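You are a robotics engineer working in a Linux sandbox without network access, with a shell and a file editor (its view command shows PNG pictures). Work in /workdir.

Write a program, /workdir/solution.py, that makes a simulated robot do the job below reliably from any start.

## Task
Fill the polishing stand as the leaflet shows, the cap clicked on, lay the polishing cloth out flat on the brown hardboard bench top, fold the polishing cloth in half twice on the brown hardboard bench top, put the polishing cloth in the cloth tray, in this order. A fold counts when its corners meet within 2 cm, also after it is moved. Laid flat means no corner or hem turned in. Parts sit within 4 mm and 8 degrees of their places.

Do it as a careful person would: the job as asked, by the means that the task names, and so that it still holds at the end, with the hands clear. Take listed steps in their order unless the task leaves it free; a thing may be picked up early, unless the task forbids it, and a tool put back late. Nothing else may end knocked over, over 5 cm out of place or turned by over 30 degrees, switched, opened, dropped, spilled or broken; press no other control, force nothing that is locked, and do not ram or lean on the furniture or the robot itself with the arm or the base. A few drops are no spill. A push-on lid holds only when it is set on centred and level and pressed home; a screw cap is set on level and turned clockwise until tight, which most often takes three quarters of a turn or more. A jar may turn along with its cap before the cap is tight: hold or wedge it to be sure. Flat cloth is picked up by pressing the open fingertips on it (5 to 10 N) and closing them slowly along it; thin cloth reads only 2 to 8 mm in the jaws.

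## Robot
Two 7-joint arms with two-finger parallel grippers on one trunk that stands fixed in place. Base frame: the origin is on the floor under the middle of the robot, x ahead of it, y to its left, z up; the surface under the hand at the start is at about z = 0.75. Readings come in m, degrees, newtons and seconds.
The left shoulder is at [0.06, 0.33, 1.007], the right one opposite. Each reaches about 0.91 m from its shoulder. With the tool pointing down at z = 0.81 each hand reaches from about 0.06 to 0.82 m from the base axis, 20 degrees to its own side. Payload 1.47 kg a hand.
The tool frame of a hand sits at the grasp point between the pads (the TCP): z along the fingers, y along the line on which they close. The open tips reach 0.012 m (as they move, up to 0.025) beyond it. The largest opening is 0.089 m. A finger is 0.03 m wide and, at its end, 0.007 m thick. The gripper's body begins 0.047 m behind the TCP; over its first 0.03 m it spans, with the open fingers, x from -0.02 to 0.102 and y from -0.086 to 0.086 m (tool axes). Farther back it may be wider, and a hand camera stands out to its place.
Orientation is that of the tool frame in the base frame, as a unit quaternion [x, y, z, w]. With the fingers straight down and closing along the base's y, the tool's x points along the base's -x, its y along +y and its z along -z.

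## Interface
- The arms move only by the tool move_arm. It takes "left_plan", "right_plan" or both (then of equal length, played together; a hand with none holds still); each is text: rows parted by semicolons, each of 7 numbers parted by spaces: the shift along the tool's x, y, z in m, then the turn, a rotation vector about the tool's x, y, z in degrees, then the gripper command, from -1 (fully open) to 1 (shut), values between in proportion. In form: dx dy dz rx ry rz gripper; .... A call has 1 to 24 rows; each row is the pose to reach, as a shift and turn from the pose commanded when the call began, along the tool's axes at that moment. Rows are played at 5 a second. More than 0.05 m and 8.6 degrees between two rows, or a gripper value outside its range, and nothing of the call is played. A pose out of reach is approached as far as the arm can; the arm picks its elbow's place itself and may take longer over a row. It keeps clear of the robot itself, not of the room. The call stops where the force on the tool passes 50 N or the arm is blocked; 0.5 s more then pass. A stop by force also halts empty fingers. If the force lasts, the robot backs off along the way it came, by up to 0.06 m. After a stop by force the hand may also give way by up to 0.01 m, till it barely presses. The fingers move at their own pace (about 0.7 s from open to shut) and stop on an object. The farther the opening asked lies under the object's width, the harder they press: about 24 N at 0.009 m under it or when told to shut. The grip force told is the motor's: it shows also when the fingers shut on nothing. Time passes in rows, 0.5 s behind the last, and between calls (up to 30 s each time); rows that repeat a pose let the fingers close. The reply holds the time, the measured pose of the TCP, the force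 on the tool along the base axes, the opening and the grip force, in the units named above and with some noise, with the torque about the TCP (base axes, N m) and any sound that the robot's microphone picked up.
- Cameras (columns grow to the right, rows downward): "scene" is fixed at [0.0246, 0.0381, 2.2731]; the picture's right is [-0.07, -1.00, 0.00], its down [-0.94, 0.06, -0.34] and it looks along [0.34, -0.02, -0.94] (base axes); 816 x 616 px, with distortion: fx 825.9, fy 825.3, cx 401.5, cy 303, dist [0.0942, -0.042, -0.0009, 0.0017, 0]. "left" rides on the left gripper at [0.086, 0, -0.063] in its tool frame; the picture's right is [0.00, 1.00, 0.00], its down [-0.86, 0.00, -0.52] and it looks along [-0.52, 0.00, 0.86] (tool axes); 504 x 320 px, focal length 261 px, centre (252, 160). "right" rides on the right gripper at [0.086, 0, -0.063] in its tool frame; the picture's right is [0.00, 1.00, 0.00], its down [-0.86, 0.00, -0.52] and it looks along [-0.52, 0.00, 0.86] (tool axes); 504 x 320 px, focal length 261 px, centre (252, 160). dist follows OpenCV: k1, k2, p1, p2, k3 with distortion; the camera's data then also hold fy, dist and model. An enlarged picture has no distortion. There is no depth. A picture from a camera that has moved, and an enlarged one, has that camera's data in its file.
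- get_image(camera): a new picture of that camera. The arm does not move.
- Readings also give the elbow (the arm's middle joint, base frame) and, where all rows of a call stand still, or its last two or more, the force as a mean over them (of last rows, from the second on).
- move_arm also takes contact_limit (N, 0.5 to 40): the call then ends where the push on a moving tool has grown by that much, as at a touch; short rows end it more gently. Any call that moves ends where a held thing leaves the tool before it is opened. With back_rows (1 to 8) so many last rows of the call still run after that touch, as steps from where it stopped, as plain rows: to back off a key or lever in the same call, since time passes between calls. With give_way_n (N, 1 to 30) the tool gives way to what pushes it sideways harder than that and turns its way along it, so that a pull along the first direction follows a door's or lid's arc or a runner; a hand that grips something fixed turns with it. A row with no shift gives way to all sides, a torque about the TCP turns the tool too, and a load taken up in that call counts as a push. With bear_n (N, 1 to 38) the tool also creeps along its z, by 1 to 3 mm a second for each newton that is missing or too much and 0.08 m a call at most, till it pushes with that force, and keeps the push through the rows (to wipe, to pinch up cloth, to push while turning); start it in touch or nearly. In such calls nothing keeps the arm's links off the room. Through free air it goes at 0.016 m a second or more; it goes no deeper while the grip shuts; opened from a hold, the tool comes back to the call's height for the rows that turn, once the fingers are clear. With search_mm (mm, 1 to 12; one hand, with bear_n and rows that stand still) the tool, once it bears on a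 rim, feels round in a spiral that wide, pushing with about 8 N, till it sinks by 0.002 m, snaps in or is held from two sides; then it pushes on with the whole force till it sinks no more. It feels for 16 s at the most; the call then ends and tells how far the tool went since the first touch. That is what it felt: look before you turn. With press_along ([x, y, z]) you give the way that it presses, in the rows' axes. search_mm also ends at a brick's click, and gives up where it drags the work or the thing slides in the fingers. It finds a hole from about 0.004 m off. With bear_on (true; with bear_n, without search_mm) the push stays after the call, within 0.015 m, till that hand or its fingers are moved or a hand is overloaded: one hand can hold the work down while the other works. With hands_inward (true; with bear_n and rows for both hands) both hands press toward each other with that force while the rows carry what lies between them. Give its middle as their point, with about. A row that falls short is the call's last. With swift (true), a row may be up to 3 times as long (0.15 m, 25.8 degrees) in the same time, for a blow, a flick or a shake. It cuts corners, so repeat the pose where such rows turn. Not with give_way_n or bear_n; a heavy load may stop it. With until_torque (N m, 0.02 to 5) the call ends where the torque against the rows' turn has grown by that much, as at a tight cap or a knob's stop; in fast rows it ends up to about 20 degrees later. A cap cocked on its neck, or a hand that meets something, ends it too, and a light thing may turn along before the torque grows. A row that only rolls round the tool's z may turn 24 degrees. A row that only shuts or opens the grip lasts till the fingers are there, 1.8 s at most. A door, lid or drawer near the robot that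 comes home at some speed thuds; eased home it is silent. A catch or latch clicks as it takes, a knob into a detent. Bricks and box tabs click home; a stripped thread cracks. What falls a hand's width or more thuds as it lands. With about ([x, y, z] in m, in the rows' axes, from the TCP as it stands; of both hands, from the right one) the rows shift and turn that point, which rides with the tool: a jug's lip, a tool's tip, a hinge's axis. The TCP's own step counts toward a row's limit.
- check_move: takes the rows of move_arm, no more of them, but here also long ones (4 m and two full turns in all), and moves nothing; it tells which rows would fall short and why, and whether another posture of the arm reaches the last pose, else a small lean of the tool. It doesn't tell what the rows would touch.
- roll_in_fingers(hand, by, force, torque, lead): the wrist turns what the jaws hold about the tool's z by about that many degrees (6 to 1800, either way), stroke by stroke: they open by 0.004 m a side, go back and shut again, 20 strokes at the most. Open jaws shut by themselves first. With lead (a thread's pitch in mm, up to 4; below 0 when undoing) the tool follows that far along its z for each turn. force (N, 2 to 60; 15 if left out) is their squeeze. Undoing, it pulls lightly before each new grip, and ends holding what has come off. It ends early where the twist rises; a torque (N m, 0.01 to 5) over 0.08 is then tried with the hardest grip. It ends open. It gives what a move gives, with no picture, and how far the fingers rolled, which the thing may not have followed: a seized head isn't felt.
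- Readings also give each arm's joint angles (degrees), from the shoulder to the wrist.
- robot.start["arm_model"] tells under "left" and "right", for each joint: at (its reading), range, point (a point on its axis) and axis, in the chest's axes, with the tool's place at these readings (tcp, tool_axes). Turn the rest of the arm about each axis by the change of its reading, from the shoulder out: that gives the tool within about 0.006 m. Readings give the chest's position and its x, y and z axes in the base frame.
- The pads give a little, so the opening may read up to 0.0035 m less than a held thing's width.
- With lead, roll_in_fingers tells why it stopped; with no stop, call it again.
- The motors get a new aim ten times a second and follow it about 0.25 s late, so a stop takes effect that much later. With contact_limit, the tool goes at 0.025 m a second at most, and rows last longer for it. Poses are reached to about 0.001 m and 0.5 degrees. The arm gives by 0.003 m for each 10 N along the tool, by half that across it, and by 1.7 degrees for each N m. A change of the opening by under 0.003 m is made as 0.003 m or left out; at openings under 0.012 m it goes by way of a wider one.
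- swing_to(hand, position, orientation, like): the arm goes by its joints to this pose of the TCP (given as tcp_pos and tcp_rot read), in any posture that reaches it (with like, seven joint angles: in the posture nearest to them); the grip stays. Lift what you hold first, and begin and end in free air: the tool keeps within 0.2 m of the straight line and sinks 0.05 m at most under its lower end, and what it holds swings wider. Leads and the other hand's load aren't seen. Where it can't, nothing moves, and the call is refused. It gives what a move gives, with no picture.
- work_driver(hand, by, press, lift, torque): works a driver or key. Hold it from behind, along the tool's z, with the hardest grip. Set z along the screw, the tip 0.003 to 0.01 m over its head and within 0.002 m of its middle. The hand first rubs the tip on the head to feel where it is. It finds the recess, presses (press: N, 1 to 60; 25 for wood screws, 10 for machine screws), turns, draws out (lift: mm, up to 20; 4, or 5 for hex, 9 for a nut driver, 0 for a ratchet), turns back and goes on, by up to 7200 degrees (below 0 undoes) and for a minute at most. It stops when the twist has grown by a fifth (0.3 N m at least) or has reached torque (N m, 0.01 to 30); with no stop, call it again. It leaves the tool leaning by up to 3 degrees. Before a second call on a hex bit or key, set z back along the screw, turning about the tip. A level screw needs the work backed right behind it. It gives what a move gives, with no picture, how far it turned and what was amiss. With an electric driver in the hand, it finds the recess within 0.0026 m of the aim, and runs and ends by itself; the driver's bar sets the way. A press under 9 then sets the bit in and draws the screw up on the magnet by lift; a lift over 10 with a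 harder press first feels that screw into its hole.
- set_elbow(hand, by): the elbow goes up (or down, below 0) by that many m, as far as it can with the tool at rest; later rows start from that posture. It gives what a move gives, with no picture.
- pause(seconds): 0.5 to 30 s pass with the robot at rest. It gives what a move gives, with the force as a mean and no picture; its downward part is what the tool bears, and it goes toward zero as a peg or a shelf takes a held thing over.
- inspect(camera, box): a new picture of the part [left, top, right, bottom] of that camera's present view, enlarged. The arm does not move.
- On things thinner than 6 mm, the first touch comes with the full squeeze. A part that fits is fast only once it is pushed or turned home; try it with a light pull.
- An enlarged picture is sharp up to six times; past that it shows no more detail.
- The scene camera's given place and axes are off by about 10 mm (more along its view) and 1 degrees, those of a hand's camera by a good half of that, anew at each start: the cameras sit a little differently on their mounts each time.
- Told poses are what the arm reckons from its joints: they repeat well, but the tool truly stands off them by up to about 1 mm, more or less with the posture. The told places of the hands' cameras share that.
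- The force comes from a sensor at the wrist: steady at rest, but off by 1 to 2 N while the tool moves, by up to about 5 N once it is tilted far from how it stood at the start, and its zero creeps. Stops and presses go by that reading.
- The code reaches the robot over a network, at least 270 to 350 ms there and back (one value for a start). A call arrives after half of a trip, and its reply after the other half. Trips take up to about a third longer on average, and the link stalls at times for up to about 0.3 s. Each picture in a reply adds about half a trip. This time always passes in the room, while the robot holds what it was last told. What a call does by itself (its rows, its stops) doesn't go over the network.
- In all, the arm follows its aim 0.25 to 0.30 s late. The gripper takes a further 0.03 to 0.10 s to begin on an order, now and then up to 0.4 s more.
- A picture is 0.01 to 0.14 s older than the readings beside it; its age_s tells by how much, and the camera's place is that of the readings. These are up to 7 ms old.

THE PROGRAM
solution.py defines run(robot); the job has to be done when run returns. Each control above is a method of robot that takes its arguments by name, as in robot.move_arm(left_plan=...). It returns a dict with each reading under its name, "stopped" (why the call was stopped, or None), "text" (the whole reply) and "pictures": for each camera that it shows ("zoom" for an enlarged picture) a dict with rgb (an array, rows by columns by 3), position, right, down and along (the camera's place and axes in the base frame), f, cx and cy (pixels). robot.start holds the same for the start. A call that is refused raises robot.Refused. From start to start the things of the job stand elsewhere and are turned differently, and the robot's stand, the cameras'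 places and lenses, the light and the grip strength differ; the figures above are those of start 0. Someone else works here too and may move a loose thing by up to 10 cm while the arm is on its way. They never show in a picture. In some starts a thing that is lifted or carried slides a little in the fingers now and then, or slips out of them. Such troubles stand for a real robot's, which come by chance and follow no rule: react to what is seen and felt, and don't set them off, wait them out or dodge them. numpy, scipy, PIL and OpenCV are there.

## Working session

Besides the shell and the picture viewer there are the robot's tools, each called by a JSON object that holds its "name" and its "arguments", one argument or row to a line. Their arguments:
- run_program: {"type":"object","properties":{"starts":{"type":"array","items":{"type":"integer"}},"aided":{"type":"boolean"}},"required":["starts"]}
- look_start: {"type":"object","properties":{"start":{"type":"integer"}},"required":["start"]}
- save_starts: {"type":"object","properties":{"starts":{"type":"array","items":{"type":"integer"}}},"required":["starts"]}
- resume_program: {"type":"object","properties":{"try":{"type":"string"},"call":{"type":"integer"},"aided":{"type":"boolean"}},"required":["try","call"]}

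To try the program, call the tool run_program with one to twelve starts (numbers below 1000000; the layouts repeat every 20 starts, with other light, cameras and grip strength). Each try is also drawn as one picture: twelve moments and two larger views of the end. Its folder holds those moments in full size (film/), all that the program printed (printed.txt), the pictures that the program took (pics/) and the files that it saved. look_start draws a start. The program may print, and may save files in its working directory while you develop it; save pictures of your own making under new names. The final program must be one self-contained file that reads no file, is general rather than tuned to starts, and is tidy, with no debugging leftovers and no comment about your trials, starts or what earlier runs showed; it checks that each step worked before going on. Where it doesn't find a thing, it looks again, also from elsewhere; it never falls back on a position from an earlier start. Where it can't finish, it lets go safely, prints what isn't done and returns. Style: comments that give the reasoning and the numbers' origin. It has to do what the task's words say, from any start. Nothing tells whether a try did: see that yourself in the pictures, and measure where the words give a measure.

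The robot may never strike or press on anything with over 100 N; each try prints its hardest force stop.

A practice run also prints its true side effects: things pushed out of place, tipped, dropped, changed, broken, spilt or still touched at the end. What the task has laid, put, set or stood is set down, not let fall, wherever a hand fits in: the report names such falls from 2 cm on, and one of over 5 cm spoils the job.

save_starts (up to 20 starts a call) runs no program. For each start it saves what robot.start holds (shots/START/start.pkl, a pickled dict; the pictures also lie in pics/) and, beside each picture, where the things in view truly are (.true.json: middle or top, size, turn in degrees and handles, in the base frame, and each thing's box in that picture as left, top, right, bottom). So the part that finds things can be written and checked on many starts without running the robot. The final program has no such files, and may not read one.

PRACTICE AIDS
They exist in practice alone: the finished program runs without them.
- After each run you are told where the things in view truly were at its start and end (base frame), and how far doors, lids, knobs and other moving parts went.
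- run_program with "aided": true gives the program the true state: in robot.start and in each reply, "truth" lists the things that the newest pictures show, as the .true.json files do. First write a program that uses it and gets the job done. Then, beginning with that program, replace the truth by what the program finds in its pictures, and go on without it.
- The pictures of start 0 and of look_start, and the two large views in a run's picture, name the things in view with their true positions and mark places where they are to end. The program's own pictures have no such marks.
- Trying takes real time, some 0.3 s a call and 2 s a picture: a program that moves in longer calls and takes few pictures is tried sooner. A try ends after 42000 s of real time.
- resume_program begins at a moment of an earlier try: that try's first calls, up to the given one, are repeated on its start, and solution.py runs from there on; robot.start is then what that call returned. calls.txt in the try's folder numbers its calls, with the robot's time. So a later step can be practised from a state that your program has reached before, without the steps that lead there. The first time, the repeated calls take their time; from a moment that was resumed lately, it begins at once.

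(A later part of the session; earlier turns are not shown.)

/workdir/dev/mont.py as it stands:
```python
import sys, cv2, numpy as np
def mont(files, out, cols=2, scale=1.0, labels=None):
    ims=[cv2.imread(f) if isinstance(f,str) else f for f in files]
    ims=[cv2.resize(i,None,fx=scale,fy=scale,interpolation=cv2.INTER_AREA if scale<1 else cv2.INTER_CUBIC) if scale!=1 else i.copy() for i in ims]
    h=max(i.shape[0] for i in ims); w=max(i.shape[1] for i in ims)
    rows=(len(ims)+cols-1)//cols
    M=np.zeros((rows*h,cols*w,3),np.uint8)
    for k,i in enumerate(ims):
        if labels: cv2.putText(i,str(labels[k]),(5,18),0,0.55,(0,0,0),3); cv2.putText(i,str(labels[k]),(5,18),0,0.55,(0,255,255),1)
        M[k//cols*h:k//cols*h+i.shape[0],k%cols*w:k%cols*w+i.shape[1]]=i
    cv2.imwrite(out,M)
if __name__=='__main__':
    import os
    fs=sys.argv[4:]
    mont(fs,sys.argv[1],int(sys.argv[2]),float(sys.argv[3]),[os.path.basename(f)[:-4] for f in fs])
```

View /workdir/v/s8.png

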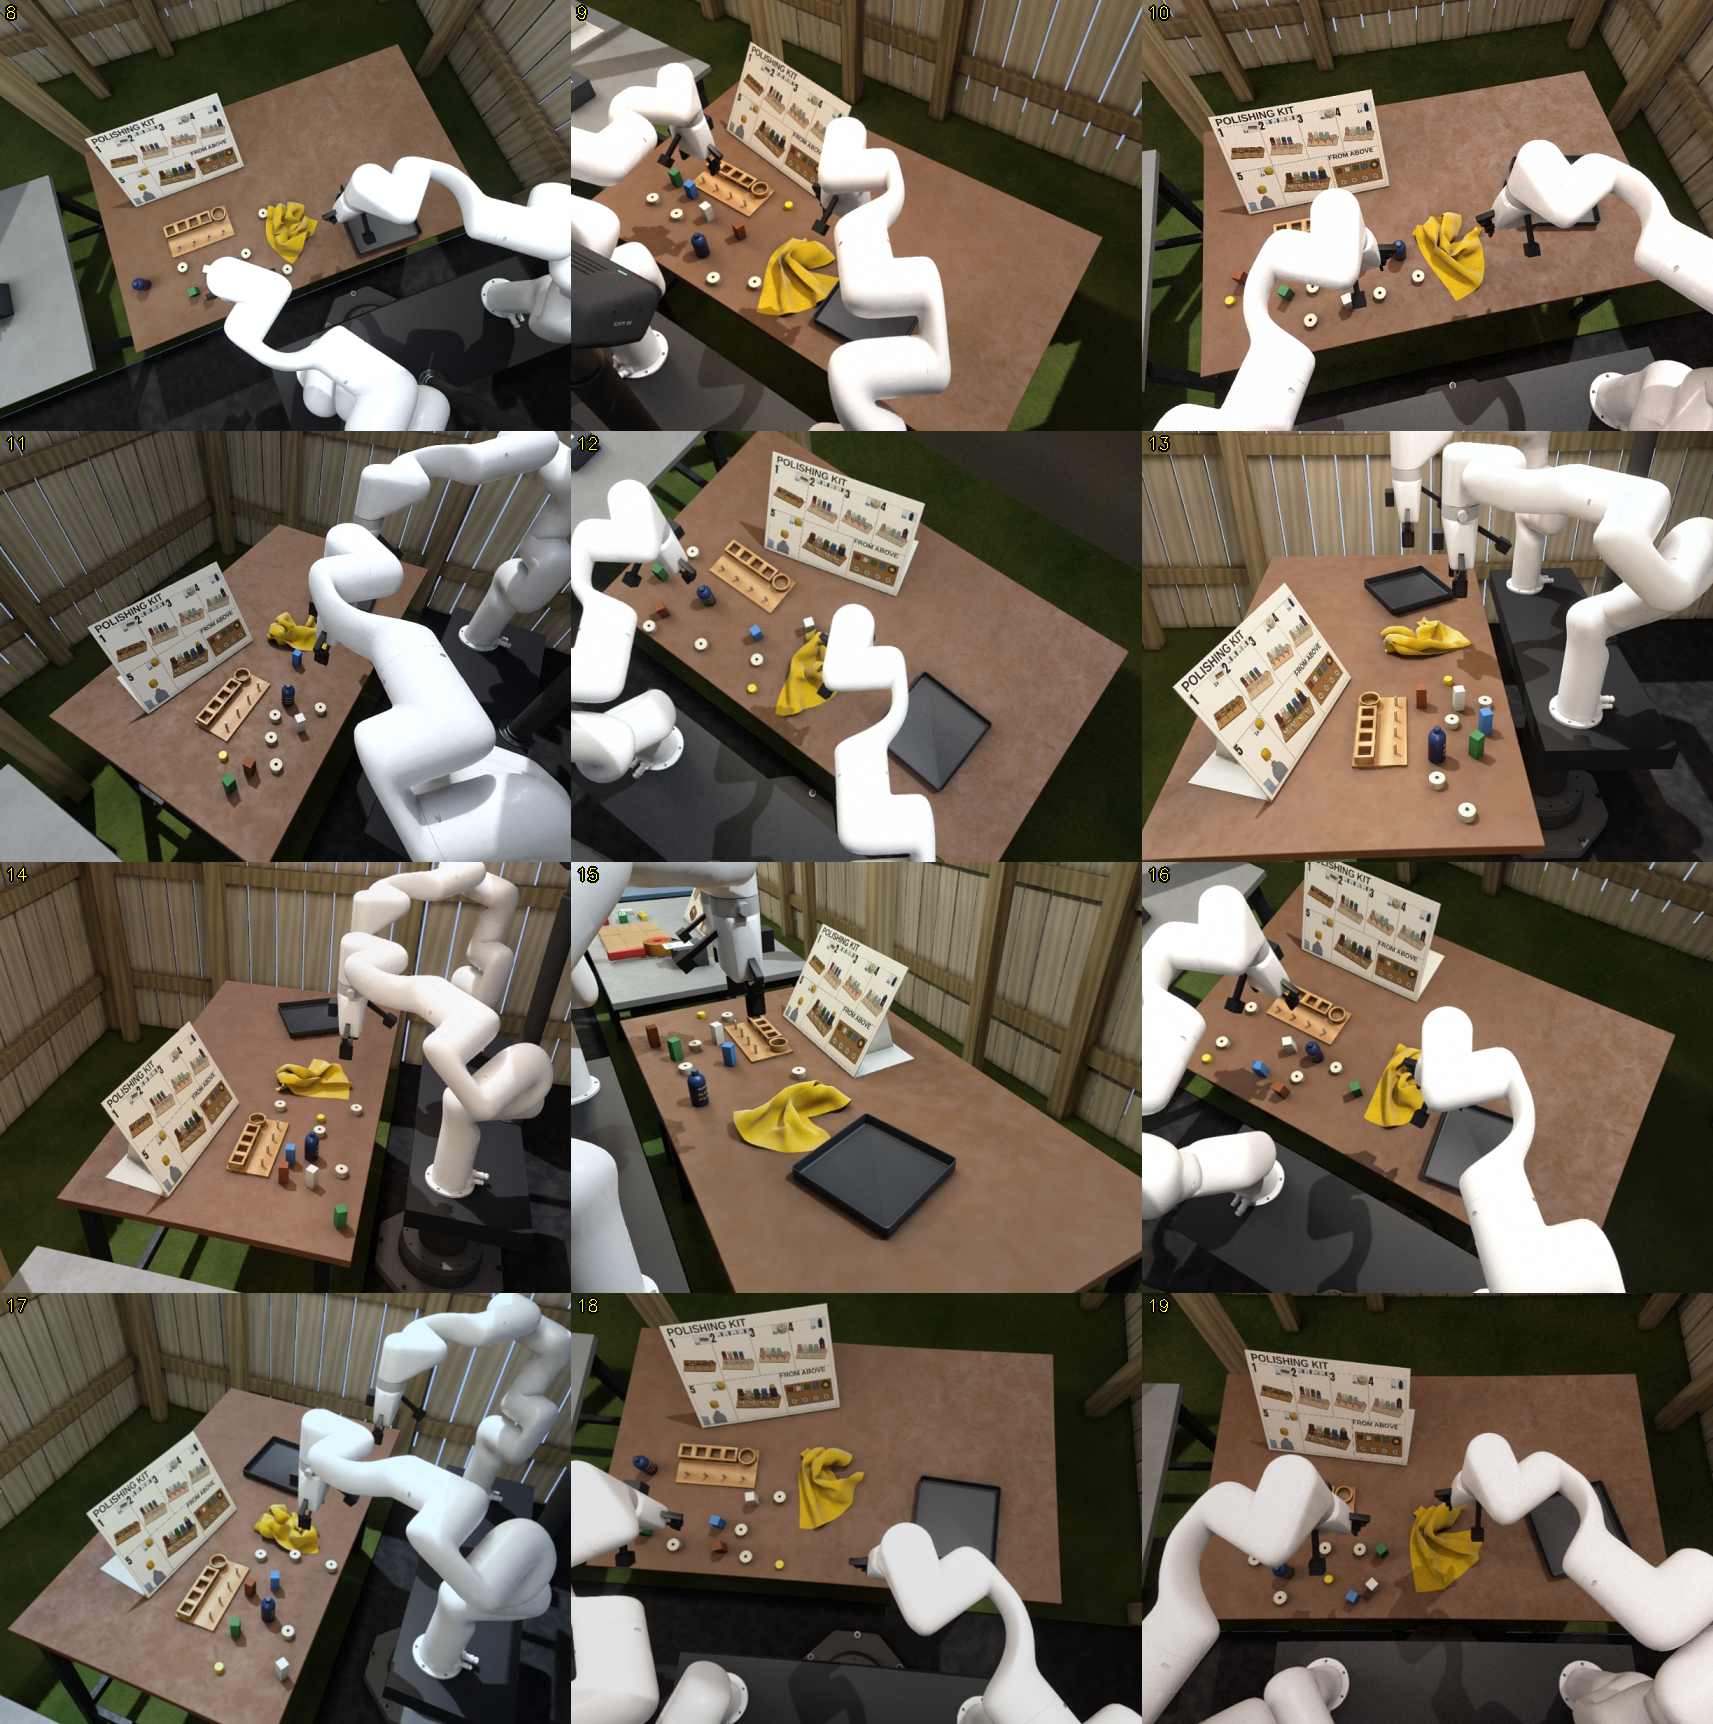

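```bash
cd /workdir; python3 -c "
import json
for i in (1,2,3,7,9,15):
  for c in ['scene','left','right']:
    for t in json.load(open(f'shots/{i}/pics/000_{c}.true.json'))['things']:
        if t['name']=='leaflet': print(i,c,t)
"
cat > solution.py <<'E'
def run(robot):
    print(robot.start.get('truth'))
    r=robot.inspect(camera='scene',box=[0,100,380,440])
    print(r['text'], r.keys(), {k:v for k,v in r['pictures']['zoom'].items() if k!='rgb'}, r['pictures']['zoom']['rgb'].shape)
    r=robot.inspect(camera='scene',box=[240,200,370,330])
    r=robot.inspect(camera='scene',box=[260,280,440,430])
    r=robot.inspect(camera='scene',box=[330,380,480,500])
    r=robot.inspect(camera='left',box=[150,100,350,250])
    print(r['text'], r.keys(), {k:v for k,v in r['pictures']['zoom'].items() if k!='rgb'}, r['pictures']['zoom']['rgb'].shape)
    r=robot.get_image(camera='left')
    print(r['text'], r.keys())
    r=robot.move_arm(left_plan='0 0 0.03 0 0 0 -1; 0 0 0.06 0 0 0 -1')
    print(r['text'], r.keys(), r['pictures'].keys())
    r=robot.check_move(left_plan='0 0 0.03 0 0 0 -1; 0.9 0 0.06 0 0 0 -1')
    print(r)
    import os; print(os.getcwd(), os.listdir('.'), dir(robot))
E
```

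```text
1 scene {'name': 'leaflet', 'centre': [0.845, 0.301, 0.883], 'size': [0.42, 0.193, 0.265], 'yaw': -96.0, 'tilt': 0, 'foot_top_z': [0.75, 1.015], 'box': [81, 43, 343, 211]}
1 left {'name': 'leaflet', 'centre': [0.845, 0.301, 0.883], 'size': [0.42, 0.193, 0.265], 'yaw': -96.0, 'tilt': 0, 'foot_top_z': [0.75, 1.015], 'box': [142, 236, 357, 320]}
1 right {'name': 'leaflet', 'centre': [0.845, 0.301, 0.883], 'size': [0.42, 0.193, 0.265], 'yaw': -96.0, 'tilt': 0, 'foot_top_z': [0.75, 1.015], 'box': [379, 225, 504, 320]}
2 scene {'name': 'leaflet', 'centre': [0.741, 0.331, 0.883], 'size': [0.42, 0.193, 0.265], 'yaw': -96.0, 'tilt': 0, 'foot_top_z': [0.75, 1.015], 'box': [143, 207, 347, 457]}
2 left {'name': 'leaflet', 'centre': [0.741, 0.331, 0.883], 'size': [0.42, 0.193, 0.265], 'yaw': -96.0, 'tilt': 0, 'foot_top_z': [0.75, 1.015], 'box': [129, 192, 379, 320]}
2 right {'name': 'leaflet', 'centre': [0.741, 0.331, 0.883], 'size': [0.42, 0.193, 0.265], 'yaw': -96.0, 'tilt': 0, 'foot_top_z': [0.75, 1.015], 'box': [377, 169, 504, 320]}
3 scene {'name': 'leaflet', 'centre': [0.741, 0.493, 0.883], 'size': [0.42, 0.193, 0.265], 'yaw': -94.0, 'tilt': 0, 'foot_top_z': [0.75, 1.015], 'box': [13, 103, 362, 438]}
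3 left {'name': 'leaflet', 'centre': [0.741, 0.493, 0.883], 'size': [0.42, 0.193, 0.265], 'yaw': -94.0, 'tilt': 0, 'foot_top_z': [0.75, 1.015], 'box': [138, 196, 390, 320]}
3 right {'name': 'leaflet', 'centre': [0.741, 0.493, 0.883], 'size': [0.42, 0.193, 0.265], 'yaw': -94.0, 'tilt': 0, 'foot_top_z': [0.75, 1.015], 'box': [374, 185, 504, 320]}
7 scene {'name': 'leaflet', 'centre': [0.735, 0.508, 0.883], 'size': [0.42, 0.193, 0.265], 'yaw': -89.0, 'tilt': 0, 'foot_top_z': [0.75, 1.015], 'box': [78, 2, 347, 189]}
7 left {'name': 'leaflet', 'centre': [0.735, 0.508, 0.883], 'size': [0.42, 0.193, 0.265], 'yaw': -89.0, 'tilt': 0, 'foot_top_z': [0.75, 1.015], 'box': [152, 212, 438, 320]}
7 right {'name': 'leaflet', 'centre': [0.735, 0.508, 0.883], 'size': [0.42, 0.193, 0.265], 'yaw': -89.0, 'tilt': 0, 'foot_top_z': [0.75, 1.015], 'box': [375, 205, 504, 320]}
9 scene {'name': 'leaflet', 'centre': [0.824, 0.452, 0.883], 'size': [0.42, 0.193, 0.265], 'yaw': -100.0, 'tilt': 0, 'foot_top_z': [0.75, 1.015], 'box': [221, 59, 401, 281]}
9 left {'name': 'leaflet', 'centre': [0.824, 0.452, 0.883], 'size': [0.42, 0.193, 0.265], 'yaw': -100.0, 'tilt': 0, 'foot_top_z': [0.75, 1.015], 'box': [108, 227, 383, 320]}
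9 right {'name': 'leaflet', 'centre': [0.824, 0.452, 0.883], 'size': [0.42, 0.193, 0.265], 'yaw': -100.0, 'tilt': 0, 'foot_top_z': [0.75, 1.015], 'box': [374, 194, 504, 320]}
15 scene {'name': 'leaflet', 'centre': [0.763, 0.248, 0.883], 'size': [0.42, 0.193, 0.265], 'yaw': -88.0, 'tilt': 0, 'foot_top_z': [0.75, 1.015], 'box': [302, 88, 491, 309]}
15 left {'name': 'leaflet', 'centre': [0.763, 0.248, 0.883], 'size': [0.42, 0.193, 0.265], 'yaw': -88.0, 'tilt': 0, 'foot_top_z': [0.75, 1.015], 'box': [26, 214, 354, 320]}
15 right {'name': 'leaflet', 'centre': [0.763, 0.248, 0.883], 'size': [0.42, 0.193, 0.265], 'yaw': -88.0, 'tilt': 0, 'foot_top_z': [0.75, 1.015], 'box': [311, 218, 504, 320]}
```

{"name": "run_program", "arguments": {
  "starts": [3],
  "aided": true
}}

```text
start 3: the program ran to its end; ended at 4 s after 8 calls; force stops 0; side effects: none; picture: runs/002_start3/film.png
truly, at the start (base frame, m): compound bar middle [0.377, 0.318, 0.78], turned 40.0 degrees; compound bar middle [0.371, 0.194, 0.78], turned -43.0 degrees; compound bar middle [0.505, 0.621, 0.78], turned 14.0 degrees; compound bar middle [0.426, 0.42, 0.78], turned 31.0 degrees; felt wheel middle [0.303, 0.637, 0.76], turned 72.0 degrees; felt wheel middle [0.313, 0.381, 0.76], turned 169.0 degrees; felt wheel middle [0.434, 0.57, 0.76], turned 46.0 degrees; felt wheel middle [0.439, 0.23, 0.76], turned 81.0 degrees; alloy polish middle [0.341, 0.562, 0.795], turned -25.0 degrees; polish cap middle [0.402, 0.478, 0.758], turned -77.0 degrees; polishing cloth middle [0.417, 0.137, 0.771], its own corners [[0.5, 0.193, 0.751], [0.469, 0.068, 0.751], [0.414, 0.043, 0.751], [0.296, 0.131, 0.764]], 25% lying open; brown hardboard bench top top [0.6, 0.11, 0.75], turned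 -90.0 degrees; polish tray top [0.542, -0.213, 0.754], turned -96.0 degrees; polishing stand middle [0.535, 0.445, 0.769], turned -90.0 degrees; cloth tray middle [0.542, -0.213, 0.765], turned -96.0 degrees; leaflet middle [0.741, 0.493, 0.883], turned -94.0 degrees
truly, at the end (base frame, m): compound bar middle [0.377, 0.318, 0.78], turned 40.0 degrees; compound bar middle [0.371, 0.194, 0.78], turned -43.0 degrees; compound bar middle [0.505, 0.621, 0.78], turned 14.0 degrees; compound bar middle [0.426, 0.42, 0.78], turned 31.0 degrees; felt wheel middle [0.303, 0.637, 0.76], turned 72.0 degrees; felt wheel middle [0.313, 0.381, 0.76], turned 169.0 degrees; felt wheel middle [0.434, 0.57, 0.76], turned 46.0 degrees; felt wheel middle [0.439, 0.23, 0.76], turned 81.0 degrees; alloy polish middle [0.341, 0.562, 0.795], turned -25.0 degrees; polish cap middle [0.402, 0.478, 0.758], turned -77.0 degrees; polishing cloth middle [0.417, 0.137, 0.771], its own corners [[0.5, 0.193, 0.751], [0.469, 0.068, 0.751], [0.414, 0.043, 0.751], [0.296, 0.131, 0.764]], 25% lying open; brown hardboard bench top top [0.6, 0.11, 0.75], turned -90.0 degrees; polish tray top [0.542, -0.213, 0.754], turned -96.0 degrees; polishing stand middle [0.535, 0.445, 0.769], turned -90.0 degrees; leaflet middle [0.741, 0.493, 0.883], turned -94.0 degrees; cloth tray middle [0.542, -0.213, 0.765], turned -96.0 degrees
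top_z': [0.75, 0.81]}, {'name': 'compound bar', 'centre': [0.426, 0.42, 0.78], 'size': [0.025, 0.025, 0.06], 'yaw': 31.0, 'tilt': 0, 'foot_top_z': [0.75, 0.81]}, {'name': 'felt wheel', 'centre': [0.303, 0.637, 0.76], 'size': [0.034, 0.034, 0.02], 'yaw': 72.0, 'tilt': 0, 'foot_top_z': [0.75, 0.77]}, {'name': 'felt wheel', 'centre': [0.313, 0.381, 0.76], 'size': [0.034, 0.034, 0.02], 'yaw': 169.0, 'tilt': 0, 'foot_top_z': [0.75, 0.77]}, {'name': 'felt wheel', 'centre': [0.434, 0.57, 0.76], 'size': [0.034, 0.034, 0.02], 'yaw': 46.0, 'tilt': 0, 'foot_top_z': [0.75, 0.77]}, {'name': 'felt wheel', 'centre': [0.439, 0.23, 0.76], 'size': [0.034, 0.034, 0.02], 'yaw': 81.0, 'tilt': 0, 'foot_top_z': [0.75, 0.77]}, {'name': 'alloy polish', 'centre': [0.341, 0.562, 0.795], 'size': [0.039, 0.039, 0.091], 'yaw': -25.0, 'tilt': 0, 'foot_top_z': [0.75, 0.841]}, {'name': 'polish cap', 'centre': [0.402, 0.478, 0.758], 'size': [0.024, 0.024, 0.017], 'yaw': -77.0, 'tilt': 0, 'foot_top_z': [0.75, 0.767]}, {'name': 'polishing cloth', 'centre': [0.417, 0.137, 0.771], 'corners': [[0.509, 0.107, 0.754], [0.462, 0.214, 0.781], [0.296, 0.131, 0.764], [0.414, 0.043, 0.751]], 'top_z': 0.813, 'own_corners': [[0.5, 0.193, 0.751], [0.469, 0.068, 0.751], [0.414, 0.043, 0.751], [0.296, 0.131, 0.764]], 'lies_open': 0.25}, {'name': 'brown hardboard bench top', 'top': [0.6, 0.11, 0.75], 'size': [1.28, 0.74], 'yaw': -90.0}, {'name': 'polish tray', 'top': [0.542, -0.213, 0.754], 'size': [0.224, 0.224], 'yaw': -96.0}, {'name': 'polishing stand', 'centre': [0.535, 0.445, 0.769], 'size': [0.23, 0.12, 0.038], 'yaw': -90.0, 'tilt': 0, 'foot_top_z': [0.75, 0.788]}, {'name': 'leaflet', 'centre': [0.741, 0.493, 0.883], 'size': [0.42, 0.193, 0.265], 'yaw': -94.0, 'tilt': 0, 'foot_top_z': [0.75, 1.015]}, {'name': 'cloth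 tray', 'centre': [0.542, -0.213, 0.765], 'size': [0.23, 0.23, 0.03], 'yaw': -96.0, 'tilt': 0, 'foot_top_z': [0.75, 0.78]}], 'pictures': {}}
/workdir/runs/002_start3 ['.link', 'solution.py', 'printed.txt', 'pics'] ['Refused', '__class__', '__copy__', '__deepcopy__', '__delattr__', '__dict__', '__dir__', '__doc__', '__eq__', '__firstlineno__', '__format__', '__ge__', '__getattr__', '__getattribute__', '__getstate__', '__gt__', '__hash__', '__init__', '__init_subclass__', '__le__', '__lt__', '__module__', '__ne__', '__new__', '__reduce__', '__reduce_ex__', '__repr__', '__setattr__', '__sizeof__', '__static_attributes__', '__str__', '__subclasshook__', '__weakref__', '_answer', '_n', 'start']
```

```bash
cd /workdir/runs/002_start3; ls -R . | head -50; cut -c1-700 printed.txt | grep -v -E "^(left|right|chest)_?" ; cat calls.txt; python3 ../../dev/mont.py ../../v/a.png 2 1 pics/00[1-5]*.png
```

```text
.:
calls.txt
film
film.png
pics
printed.txt
solution.py

./film:
00_0s.png
01_0s.png
02_0s.png
03_0s.png
04_0s.png
05_0s.png
06_4s.png
07_4s.png
08_4s.png
09_4s.png
10_4s.png
11_4s.png

./pics:
000_left.json
000_left.png
000_right.json
000_right.png
000_scene.json
000_scene.png
001_zoom.json
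001_zoom.png
002_zoom.json
002_zoom.png
003_zoom.json
003_zoom.png
004_zoom.json
004_zoom.png
005_zoom.json
005_zoom.png
006_left.json
006_left.png
[{'name': 'compound bar', 'centre': [0.377, 0.318, 0.78], 'size': [0.025, 0.025, 0.06], 'yaw': 40.0, 'tilt': 0, 'foot_top_z': [0.75, 0.81]}, {'name': 'compound bar', 'centre': [0.371, 0.194, 0.78], 'size': [0.025, 0.025, 0.06], 'yaw': -43.0, 'tilt': 0, 'foot_top_z': [0.75, 0.81]}, {'name': 'compound bar', 'centre': [0.505, 0.621, 0.78], 'size': [0.025, 0.025, 0.06], 'yaw': 14.0, 'tilt': 0, 'foot_top_z': [0.75, 0.81]}, {'name': 'compound bar', 'centre': [0.426, 0.42, 0.78], 'size': [0.025, 0.025, 0.06], 'yaw': 31.0, 'tilt': 0, 'foot_top_z': [0.75, 0.81]}, {'name': 'felt wheel', 'centre': [0.303, 0.637, 0.76], 'size': [0.034, 0.034, 0.02], 'yaw': 72.0, 'tilt': 0, 'foot_top_z': [0.75, 0.77]}, {
1.81 times; it has an f, cx and cy of its own dict_keys(['stopped', 'text', '1.81 times; it has an f, cx and cy of its own', 'truth', 'pictures']) {'position': array([0.0391, 0.9887, 1.4904]), 'right': array([-0.8278, -0.5611,  0.    ]), 'down': array([-0.3703,  0.5464, -0.7512]), 'along': array([ 0.4215, -0.6218, -0.66  ]), 'f': 1271.1, 'cx': 746.6, 'cy': 364.5, 'age_s': 0.035} (612, 816, 3)
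2.13 times; it has an f, cx and cy of its own dict_keys(['stopped', 'text', '2.13 times; it has an f, cx and cy of its own', 'truth', 'pictures']) {'position': array([0.3286, 0.4629, 1.1279]), 'right': array([2.0e-04, 1.0e+00, 2.2e-03]), 'down': array([ 0.8563, -0.0013,  0.5164]), 'along': array([ 0.5164,  0.0018, -0.8563]), 'f': 556.3, 'cx': 256.3, 'cy': 128.0, 'age_s': 0.03} (320, 504, 3)
taken dict_keys(['stopped', 'text', 'taken', 'truth', 'pictures'])
clock: 4.0
{'stopped': None, 'text': "left hand would fall short: row 2 (row 2: the arm would meet the robot's body; short by 0.589 m and 0.0 degrees; another posture of the arm reaches the last pose)", 'left hand would fall short': "row 2 (row 2: the arm would meet the robot's body; short by 0.589 m and 0.0 degrees; another posture of the arm reaches the last pose)", 'truth': [{'name': 'compound bar', 'centre': [0.377, 0.318, 0.78], 'size': [0.025, 0.025, 0.06], 'yaw': 40.0, 'tilt': 0, 'foot_top_z': [0.75, 0.81]}, {'name': 'compound bar', 'centre': [0.371, 0.194, 0.78], 'size': [0.025, 0.025, 0.06], 'yaw': -43.0, 'tilt': 0, 'foot_top_z': [0.75, 0.81]}, {'name': 'compound bar', 'centre': [0.505, 0.621,
/workdir/runs/002_start3 ['.link', 'solution.py', 'printed.txt', 'pics'] ['Refused', '__class__', '__copy__', '__deepcopy__', '__delattr__', '__dict__', '__dir__', '__doc__', '__eq__', '__firstlineno__', '__format__', '__ge__', '__getattr__', '__getattribute__', '__getstate__', '__gt__', '__hash__', '__init__', '__init_subclass__', '__le__', '__lt__', '__module__', '__ne__', '__new__', '__reduce__', '__reduce_ex__', '__repr__', '__setattr__', '__sizeof__', '__static_attributes__', '__str__', '__subclasshook__', '__weakref__', '_answer', '_n', 'start']
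1 0.2 s inspect
2 0.7 s inspect
3 1.1 s inspect
4 1.6 s inspect
5 2.1 s inspect
6 2.6 s get_image
7 4.0 s move_arm
8 4.3 s check_move
```

View /workdir/v/a.png

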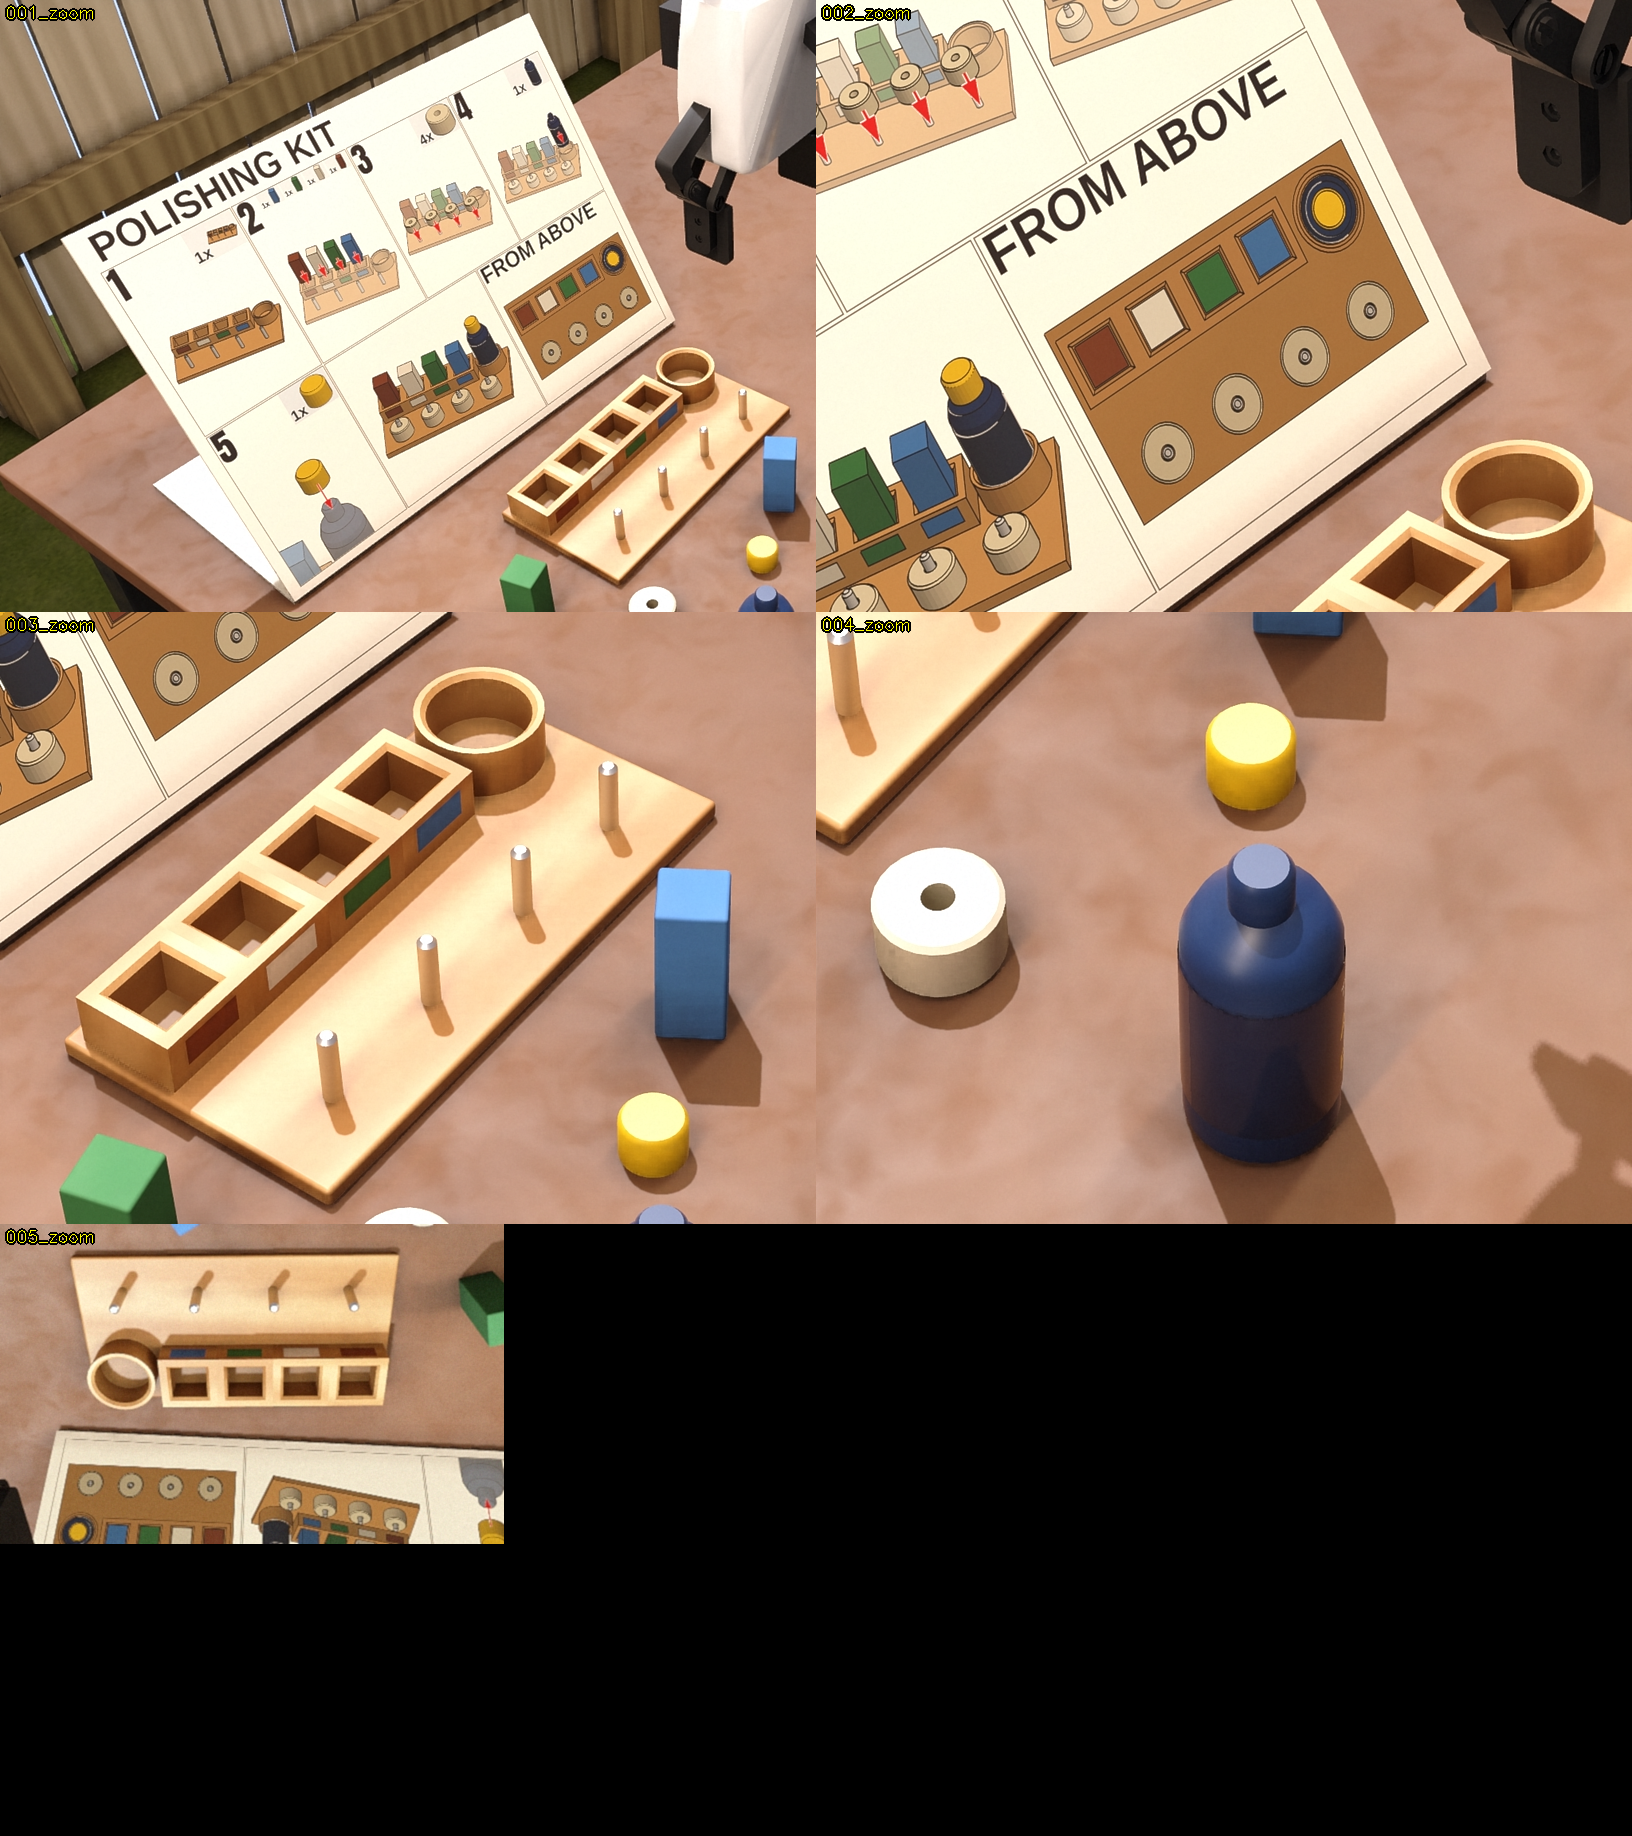

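```bash
cd /workdir; cat > dev/kin.py <<'E'
import pickle, numpy as np
from scipy.spatial.transform import Rotation as Rot
d=pickle.load(open('/workdir/shots/0/start.pkl','rb'))
def fk(m,q):
    R=np.eye(3); t=np.zeros(3); P=[];A=[]
    for i in range(7):
        a=np.array(m['axis'][i]); a=a/np.linalg.norm(a); p=np.array(m['point'][i])
        P.append(R@p+t); A.append(R@a)
        Ri=Rot.from_rotvec(a*np.radians(q[i]-m['at'][i])).as_matrix()
        t=t+R@(p-Ri@p); R=R@Ri
    return R@m['tcp']+t, R@np.array(m['tool_axes']).T, np.array(P),np.array(A)
if __name__=='__main__':
    np.set_printoptions(precision=4,suppress=True)
    for h in ('left','right'):
        m=d['arm_model'][h]
        print(h,*fk(m,[0]*7),sep='\n')
    for i in range(20):
        s=pickle.load(open(f'/workdir/shots/{i}/start.pkl','rb'))
        print(i,s['left_joint angles'],s['right_joint angles'],[k for k in s['pictures']['left'] if k in('dist','fy')], s['pictures']['scene']['rgb'].shape,s['pictures']['scene']['f'])
E
python3 dev/kin.py
```

```text
left
[-0.0409  0.33    0.8822]
[[-1.     -0.0001  0.    ]
 [ 0.0001 -1.     -0.    ]
 [ 0.     -0.0001  1.    ]]
[[ 0.06    0.33    0.    ]
 [ 0.06    0.33    0.    ]
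 [ 0.06    0.33    0.293 ]
 [ 0.1125  0.33    0.293 ]
 [ 0.0351  0.3301  0.6355]
 [ 0.0351  0.3301  0.6355]
 [-0.0409  0.33    0.7324]]
[[ 0.      0.     -1.    ]
 [ 0.      1.      0.    ]
 [-0.      0.     -1.    ]
 [ 0.0001  1.     -0.    ]
 [-0.0001  0.     -1.    ]
 [ 0.0001  1.     -0.    ]
 [-0.      0.     -1.    ]]
right
[-0.0409 -0.3299  0.8823]
[[-1.     -0.0002  0.0001]
 [ 0.0002 -1.      0.0001]
 [ 0.0001  0.0001  1.    ]]
[[ 0.06   -0.33    0.    ]
 [ 0.06   -0.33    0.    ]
 [ 0.0601 -0.33    0.293 ]
 [ 0.1125 -0.33    0.293 ]
 [ 0.035  -0.3299  0.6355]
 [ 0.035  -0.3299  0.6355]
 [-0.041  -0.3299  0.7325]]
[[ 0.      0.      1.    ]
 [ 0.0001  1.      0.    ]
 [ 0.0001  0.      1.    ]
 [ 0.0001  1.     -0.    ]
 [-0.      0.      1.    ]
 [ 0.0002  1.     -0.0001]
 [ 0.0001  0.0001  1.    ]]
0 [62.3, -33.8, -52.4, 124.2, -26.5, 79.3, -159.5] [6.2, 6.7, 23.5, 102.6, -2.8, 71.2, -149.5] [] (616, 816, 3) 825.9
1 [73.1, -29.9, -51.6, 122.8, -23.6, 78.0, -149.2] [84.9, -23.4, -49.6, 112.9, -17.9, 83.0, -139.9] [] (616, 816, 3) 673.0
2 [78.9, -50.5, -46.1, 119.0, -34.2, 99.3, -140.8] [12.8, 3.9, 17.7, 104.6, -1.2, 71.7, -149.2] [] (616, 816, 3) 660.7
3 [-56.6, -22.8, 29.5, 120.2, 11.2, 80.2, 149.0] [37.8, 14.3, 6.4, 87.4, -1.6, 78.4, -135.7] [] (616, 816, 3) 702.5
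4 [-64.6, -15.2, 5.2, 114.0, 1.3, 81.1, 120.3] [21.1, 5.0, 16.3, 104.2, -1.5, 71.2, -142.1] [] (616, 816, 3) 615.4
5 [79.9, -48.9, -44.5, 126.5, -31.9, 92.3, -134.4] [46.2, -15.6, -8.2, 112.3, -2.2, 83.1, -141.4] [] (616, 816, 3) 825.9
6 [-65.4, -35.2, 28.6, 130.5, 16.2, 81.5, 136.2] [40.7, 16.1, 4.5, 87.8, -1.3, 76.1, -134.7] [] (616, 816, 3) 534.6
7 [-47.8, -16.4, 26.2, 128.1, 7.8, 66.9, 154.3] [43.3, 3.1, 4.8, 92.9, -0.3, 84.1, -131.8] [] (616, 816, 3) 634.7
8 [-60.2, -36.9, 29.8, 124.9, 17.4, 88.3, 143.9] [44.4, 20.1, 3.3, 79.4, -1.1, 80.5, -132.4] [] (616, 816, 3) 507.2
9 [-65.5, -16.2, 45.0, 121.8, 12.1, 70.2, 154.2] [26.8, 8.0, 13.3, 88.5, -1.9, 83.7, -139.8] [] (616, 816, 3) 825.9
10 [37.1, -23.1, -15.8, 123.4, -6.1, 78.9, -156.1] [47.0, -9.1, -17.9, 114.6, -2.9, 74.1, -149.9] [] (616, 816, 3) 622.9
11 [82.3, -47.2, -44.3, 122.3, -31.1, 94.5, -134.0] [27.7, -1.4, 5.1, 104.9, 0.1, 76.5, -147.3] [] (616, 816, 3) 487.4
12 [-65.3, -26.3, 34.9, 115.4, 14.7, 86.8, 145.7] [25.7, 7.2, 13.8, 90.3, -1.7, 82.7, -140.3] [] (616, 816, 3) 808.4
13 [63.1, -46.8, -34.9, 126.5, -24.7, 94.2, -144.4] [28.2, 8.5, 12.2, 89.4, -1.8, 82.3, -139.5] [] (616, 816, 3) 770.1
14 [69.7, -49.1, -37.0, 123.8, -27.3, 97.9, -140.6] [35.2, -10.9, 3.7, 110.1, 1.0, 80.9, -141.4] [] (616, 816, 3) 825.9
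15 [-67.9, -24.2, 58.6, 124.1, 21.8, 70.4, 160.8] [43.6, -13.9, -5.2, 113.6, -1.3, 80.3, -141.3] [] (616, 816, 3) 721.8
16 [-37.0, -21.7, 19.6, 119.3, 7.2, 81.3, 160.2] [38.2, -5.9, 3.9, 103.8, 0.4, 82.1, -137.9] [] (616, 816, 3) 628.8
17 [66.7, -26.2, -46.7, 116.1, -18.8, 83.0, -154.6] [49.2, -17.6, -11.5, 116.2, -3.5, 81.1, -141.3] [] (616, 816, 3) 698.4
18 [-68.2, -18.9, 44.0, 117.8, 13.4, 76.3, 151.0] [35.3, -10.6, 3.8, 109.6, 0.7, 81.0, -141.1] [] (616, 816, 3) 605.3
19 [58.5, -36.0, -32.0, 121.3, -18.1, 90.2, -148.4] [24.8, 4.5, 12.2, 104.2, -1.0, 71.3, -142.6] [] (616, 816, 3) 590.5
```

```bash
cd /workdir; mkdir -p src exp; cat > src/10_motion.py <<'E'
import math

import cv2
import numpy as np
from scipy import ndimage, optimize
from scipy.spatial.transform import Rotation

# ----------------------------------------------------------------------------
# Motion
# ----------------------------------------------------------------------------

OPEN = 0.089            # largest opening of a gripper, m
ROW_STEP = 0.048        # just under the 0.05 m that a row may travel
ROW_TURN = 8.3          # just under the 8.6 degrees that a row may turn
MAX_ROWS = 24
CAMERA_LEAN = 31.0      # a hand camera looks this many degrees off the fingers
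UP = np.array([0.0, 0.0, 1.0])


class Trouble(Exception):
    """A step did not work; the message says which."""


def wrap(angle, period=360.0):
    """The equivalent of an angle in degrees that lies nearest to zero."""
    return (angle + period / 2) % period - period / 2


def heading(v):
    return math.degrees(math.atan2(v[1], v[0]))


def direction(angle):
    return np.array([math.cos(math.radians(angle)), math.sin(math.radians(angle))])


def at(xy, z):
    return np.array([xy[0], xy[1], z], float)


def unit(v):
    return np.asarray(v, float) / max(np.linalg.norm(v), 1e-12)


def turn(axis, degrees):
    return Rotation.from_rotvec(unit(axis) * math.radians(degrees)).as_matrix()


def tool(yaw, pitch=0.0, roll=0.0):
    """Tool axes with the fingers down and the camera on the side `yaw`.

    A positive pitch swings the fingertips toward the camera's side, so that
    the camera looks straight down at CAMERA_LEAN; roll swings them along y.
    """
    c, s = direction(yaw)
    down = np.array([[c, s, 0.0], [s, -c, 0.0], [0.0, 0.0, -1.0]])
    return down @ turn([0, 1, 0], pitch) @ turn([1, 0, 0], roll)


def rotvec(matrix):
    return np.degrees(Rotation.from_matrix(matrix).as_rotvec())


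class Arm:
    """What is known of one arm: its last readings and its kinematics."""

    def __init__(self, name, model, chest):
        self.name = name
        self.model = model
        self.chest = chest
        self.shoulder = (chest + model["point"][0])[:2]
        self.limits = np.array(model["range"])
        self.grip = OPEN                   # the opening last asked for
        self.mount = np.zeros(6)           # correction of the camera's place

    def read(self, reply):
        key = self.name + "_"
        if key + "tcp_pos" not in reply:
            return
        self.p = np.array(reply[key + "tcp_pos"], float)
        self.R = Rotation.from_quat(reply[key + "tcp_rot"]).as_matrix()
        self.force = np.array(reply[key + "wrist_force"], float)
        self.width = float(reply[key + "width"])
        self.joints = np.array(reply[key + "joint angles"], float)

    def azimuth(self, xy):
        return heading(np.asarray(xy)[:2] - self.shoulder)

    def forward(self, joints):
        """Tool place and axes, and each joint's point and axis, at these angles."""
        R, t, points, axes = np.eye(3), np.zeros(3), [], []
        for q, q0, point, axis in zip(joints, self.model["at"], self.model["point"], self.model["axis"]):
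            points.append(R @ point + t + self.chest)
            axes.append(R @ unit(axis))
            step = turn(axis, q - q0)
            t = t + R @ (point - step @ point)
            R = R @ step
        return (R @ self.model["tcp"] + t + self.chest, R @ np.array(self.model["tool_axes"]).T,
                np.array(points), np.array(axes))

    def posture(self, p, R):
        """Joint angles for a pose with the elbow above the arm's plane, or None."""
        sense = np.sign(self.model["axis"][0][2])
        azimuth = self.azimuth(p)
        q = np.array([sense * azimuth, 5.0, 0.0, 100.0, 0.0, 75.0,
                      sense * wrap(azimuth - heading(R[:, 0] + 1e-3 * R[:, 2]))])
        free = [0, 1, 3, 4, 5, 6]
        for _ in range(60):
            place, axes_now, points, axes = self.forward(q)
            error = np.r_[p - place, 0.3 * np.radians(rotvec(R @ axes_now.T))]
            if np.linalg.norm(error) < 1e-3:
                inside = np.all((q > self.limits[:, 0] + 3) & (q < self.limits[:, 1] - 3))
                return q if inside else None
            J = np.vstack([np.cross(axes, place - points).T, 0.3 * axes.T])[:, free]
            step = np.degrees(np.linalg.solve(J.T @ J + 1e-4 * np.eye(6), J.T @ error))
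            q[free] += step / max(1.0, np.abs(step).max() / 20)
        return None


class Rig:
    """The robot, with moves given as poses in the base frame."""

    def __init__(self, robot):
        self.robot = robot
        start = robot.start
        chest = np.array(start["chest position"], float)
        self.left = Arm("left", start["arm_model"]["left"], chest)
        self.right = Arm("right", start["arm_model"]["right"], chest)
        self.arms = (self.left, self.right)
        self.note(start)

    def note(self, reply):
        self.reply = reply
        for arm in self.arms:
            arm.read(reply)
        return reply

    def other(self, arm):
        return self.right if arm is self.left else self.left

    def play(self, plans, **options):
        """Play {arm: [(place, axes, opening), ...]} row by row; returns why it stopped."""
        count = max(len(rows) for rows in plans.values())
        for first in range(0, count, MAX_ROWS):
            texts = {}
            for arm, rows in plans.items():
                lines = []
                for k in range(first, min(first + MAX_ROWS, count)):
                    p, R, arm.grip = rows[min(k, len(rows) - 1)]
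                    numbers = np.r_[arm.R.T @ (p - arm.p), rotvec(arm.R.T @ R), 1 - 2 * arm.grip / OPEN]
                    lines.append(" ".join("%.5f" % x for x in numbers))
                texts[arm.name + "_plan"] = "; ".join(lines)
            reply = self.note(self.robot.move_arm(**texts, **options))
            if reply["stopped"]:
                return reply["stopped"]
        return None

    def follow(self, paths, step=0.04, **options):
        """Move along {arm: [(place, axes, opening), ...]}, the arms in step.

        An entry of None keeps what went before. `step` is the length of a
        row, so five times it is the speed.
        """
        last = {arm: (arm.p, arm.R, arm.grip) for arm in paths}
        plans = {arm: [] for arm in paths}
        for k in range(max(len(path) for path in paths.values())):
            goal, rows = {}, 1
            for arm, path in paths.items():
                point = path[k] if k < len(path) else (None, None, None)
                goal[arm] = [old if new is None else new for old, new in zip(last[arm], point)]
                rows = max(rows, math.ceil(np.linalg.norm(goal[arm][0] - last[arm][0]) / min(step, ROW_STEP)),
                           math.ceil(np.linalg.norm(rotvec(last[arm][1].T @ goal[arm][1])) / (ROW_TURN - 1)))
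            for arm in paths:
                (p0, R0, w0), (p1, R1, w1) = last[arm], goal[arm]
                swing = Rotation.from_matrix(R0.T @ R1).as_rotvec()
                for s in np.arange(1, rows + 1) / rows:
                    plans[arm].append((p0 + s * (p1 - p0), R0 @ Rotation.from_rotvec(s * swing).as_matrix(),
                                       w0 + s * (w1 - w0)))
                last[arm] = goal[arm]
        return self.play(plans, **options)

    def go(self, arm, p=None, R=None, width=None, step=0.04, **options):
        return self.follow({arm: [(p, R, width)]}, step, **options)

    def set_grip(self, arm, width, rows=1, **options):
        widths = np.linspace(arm.grip, width, rows + 1)[1:]
        return self.play({arm: [(arm.p, arm.R, w) for w in widths]}, **options)

    def swing(self, arm, p, R):
        """Go by the joints into the plain elbow-up posture; False if the robot refuses."""
        like = arm.posture(p, R)
        if like is None:
            return False
        try:
            self.note(self.robot.swing_to(hand=arm.name, position=[float(x) for x in p],
                                          orientation=[float(x) for x in Rotation.from_matrix(R).as_quat()],
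                                          like=[float(x) for x in like]))
        except self.robot.Refused as refusal:
            print("swing refused:", refusal)
            return False
        return True

    def pause(self, seconds=0.5):
        self.note(self.robot.pause(seconds=seconds))
E
cat > dev/build.py <<'E'
"""build.py [exp/file.py]: join the sources (and an experiment) into solution.py"""
import sys,glob
parts=[open(f).read().strip('\n') for f in sorted(glob.glob('/workdir/src/*.py'))]
if len(sys.argv)>1:
    parts.append(open('/workdir/dev/debug.py').read())
    parts+= [open(f).read() for f in sys.argv[1:]]
open('/workdir/solution.py','w').write('\n\n\n'.join(parts).rstrip('\n')+'\n')
compile(open('/workdir/solution.py').read(),'solution.py','exec')
E
cat > dev/debug.py <<'E'
import pickle, os, time
np.set_printoptions(precision=4, suppress=True, linewidth=200)
def dump(name, obj):
    pickle.dump(obj, open(name + '.pkl', 'wb'))
def truth(reply, name):
    return [t for t in reply.get('truth', []) if t['name'] == name]
def show(arm, tag=''):
    print(tag, arm.name, 'p', arm.p, 'yaw %.1f' % heading(arm.R[:, 0]), 'z', arm.R[:, 2], 'w %.4f' % arm.width, 'F', arm.force, 'q', arm.joints)
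E
cat > exp/e1.py <<'E'
def run(robot):
    rig=Rig(robot); L,R=rig.left,rig.right
    print(rig.swing(L,np.array([0.42,0.45,1.10]),tool(90,0))); show(L); print(rig.reply['text'])
    print(rig.swing(R,np.array([0.40,-0.1,1.10]),tool(-90,0))); show(R)
    # look at the cloth
    print(rig.go(R,np.array([0.417,0.137+0.04,1.0]),tool(-90,31))); show(R)
    r=robot.get_image(camera='right'); print(r['pictures']['right']['position'],r['pictures']['right']['along'],truth(r,'polishing cloth'))
    robot.inspect(camera='right',box=[126,60,378,220])
    # the right camera looks at the left gripper from the side
    print(rig.go(R,np.array([0.40,0.0,1.10]),tool(-90,0))); show(R)
    print(rig.go(R,np.array([0.42,0.18,1.0]),tool(-90,-59))); show(R)
    print(rig.go(L,np.array([0.42,0.40,1.10]),tool(90,0))); show(L)
    pics=[]
    for w in (0.089,0.06,0.03,0.0):
        rig.set_grip(L,w); show(L,w)
        r=robot.get_image(camera='right'); pics.append((L.p,L.R,L.width,r['pictures']['right']))
        robot.get_image(camera='left')
    print(rig.go(L,None,tool(0,0),0.03)); show(L)
    r=robot.get_image(camera='right'); pics.append((L.p,L.R,L.width,r['pictures']['right']))
    dump('pics',pics)
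E
python3 dev/build.py exp/e1.py
```

```text
(no output)
```

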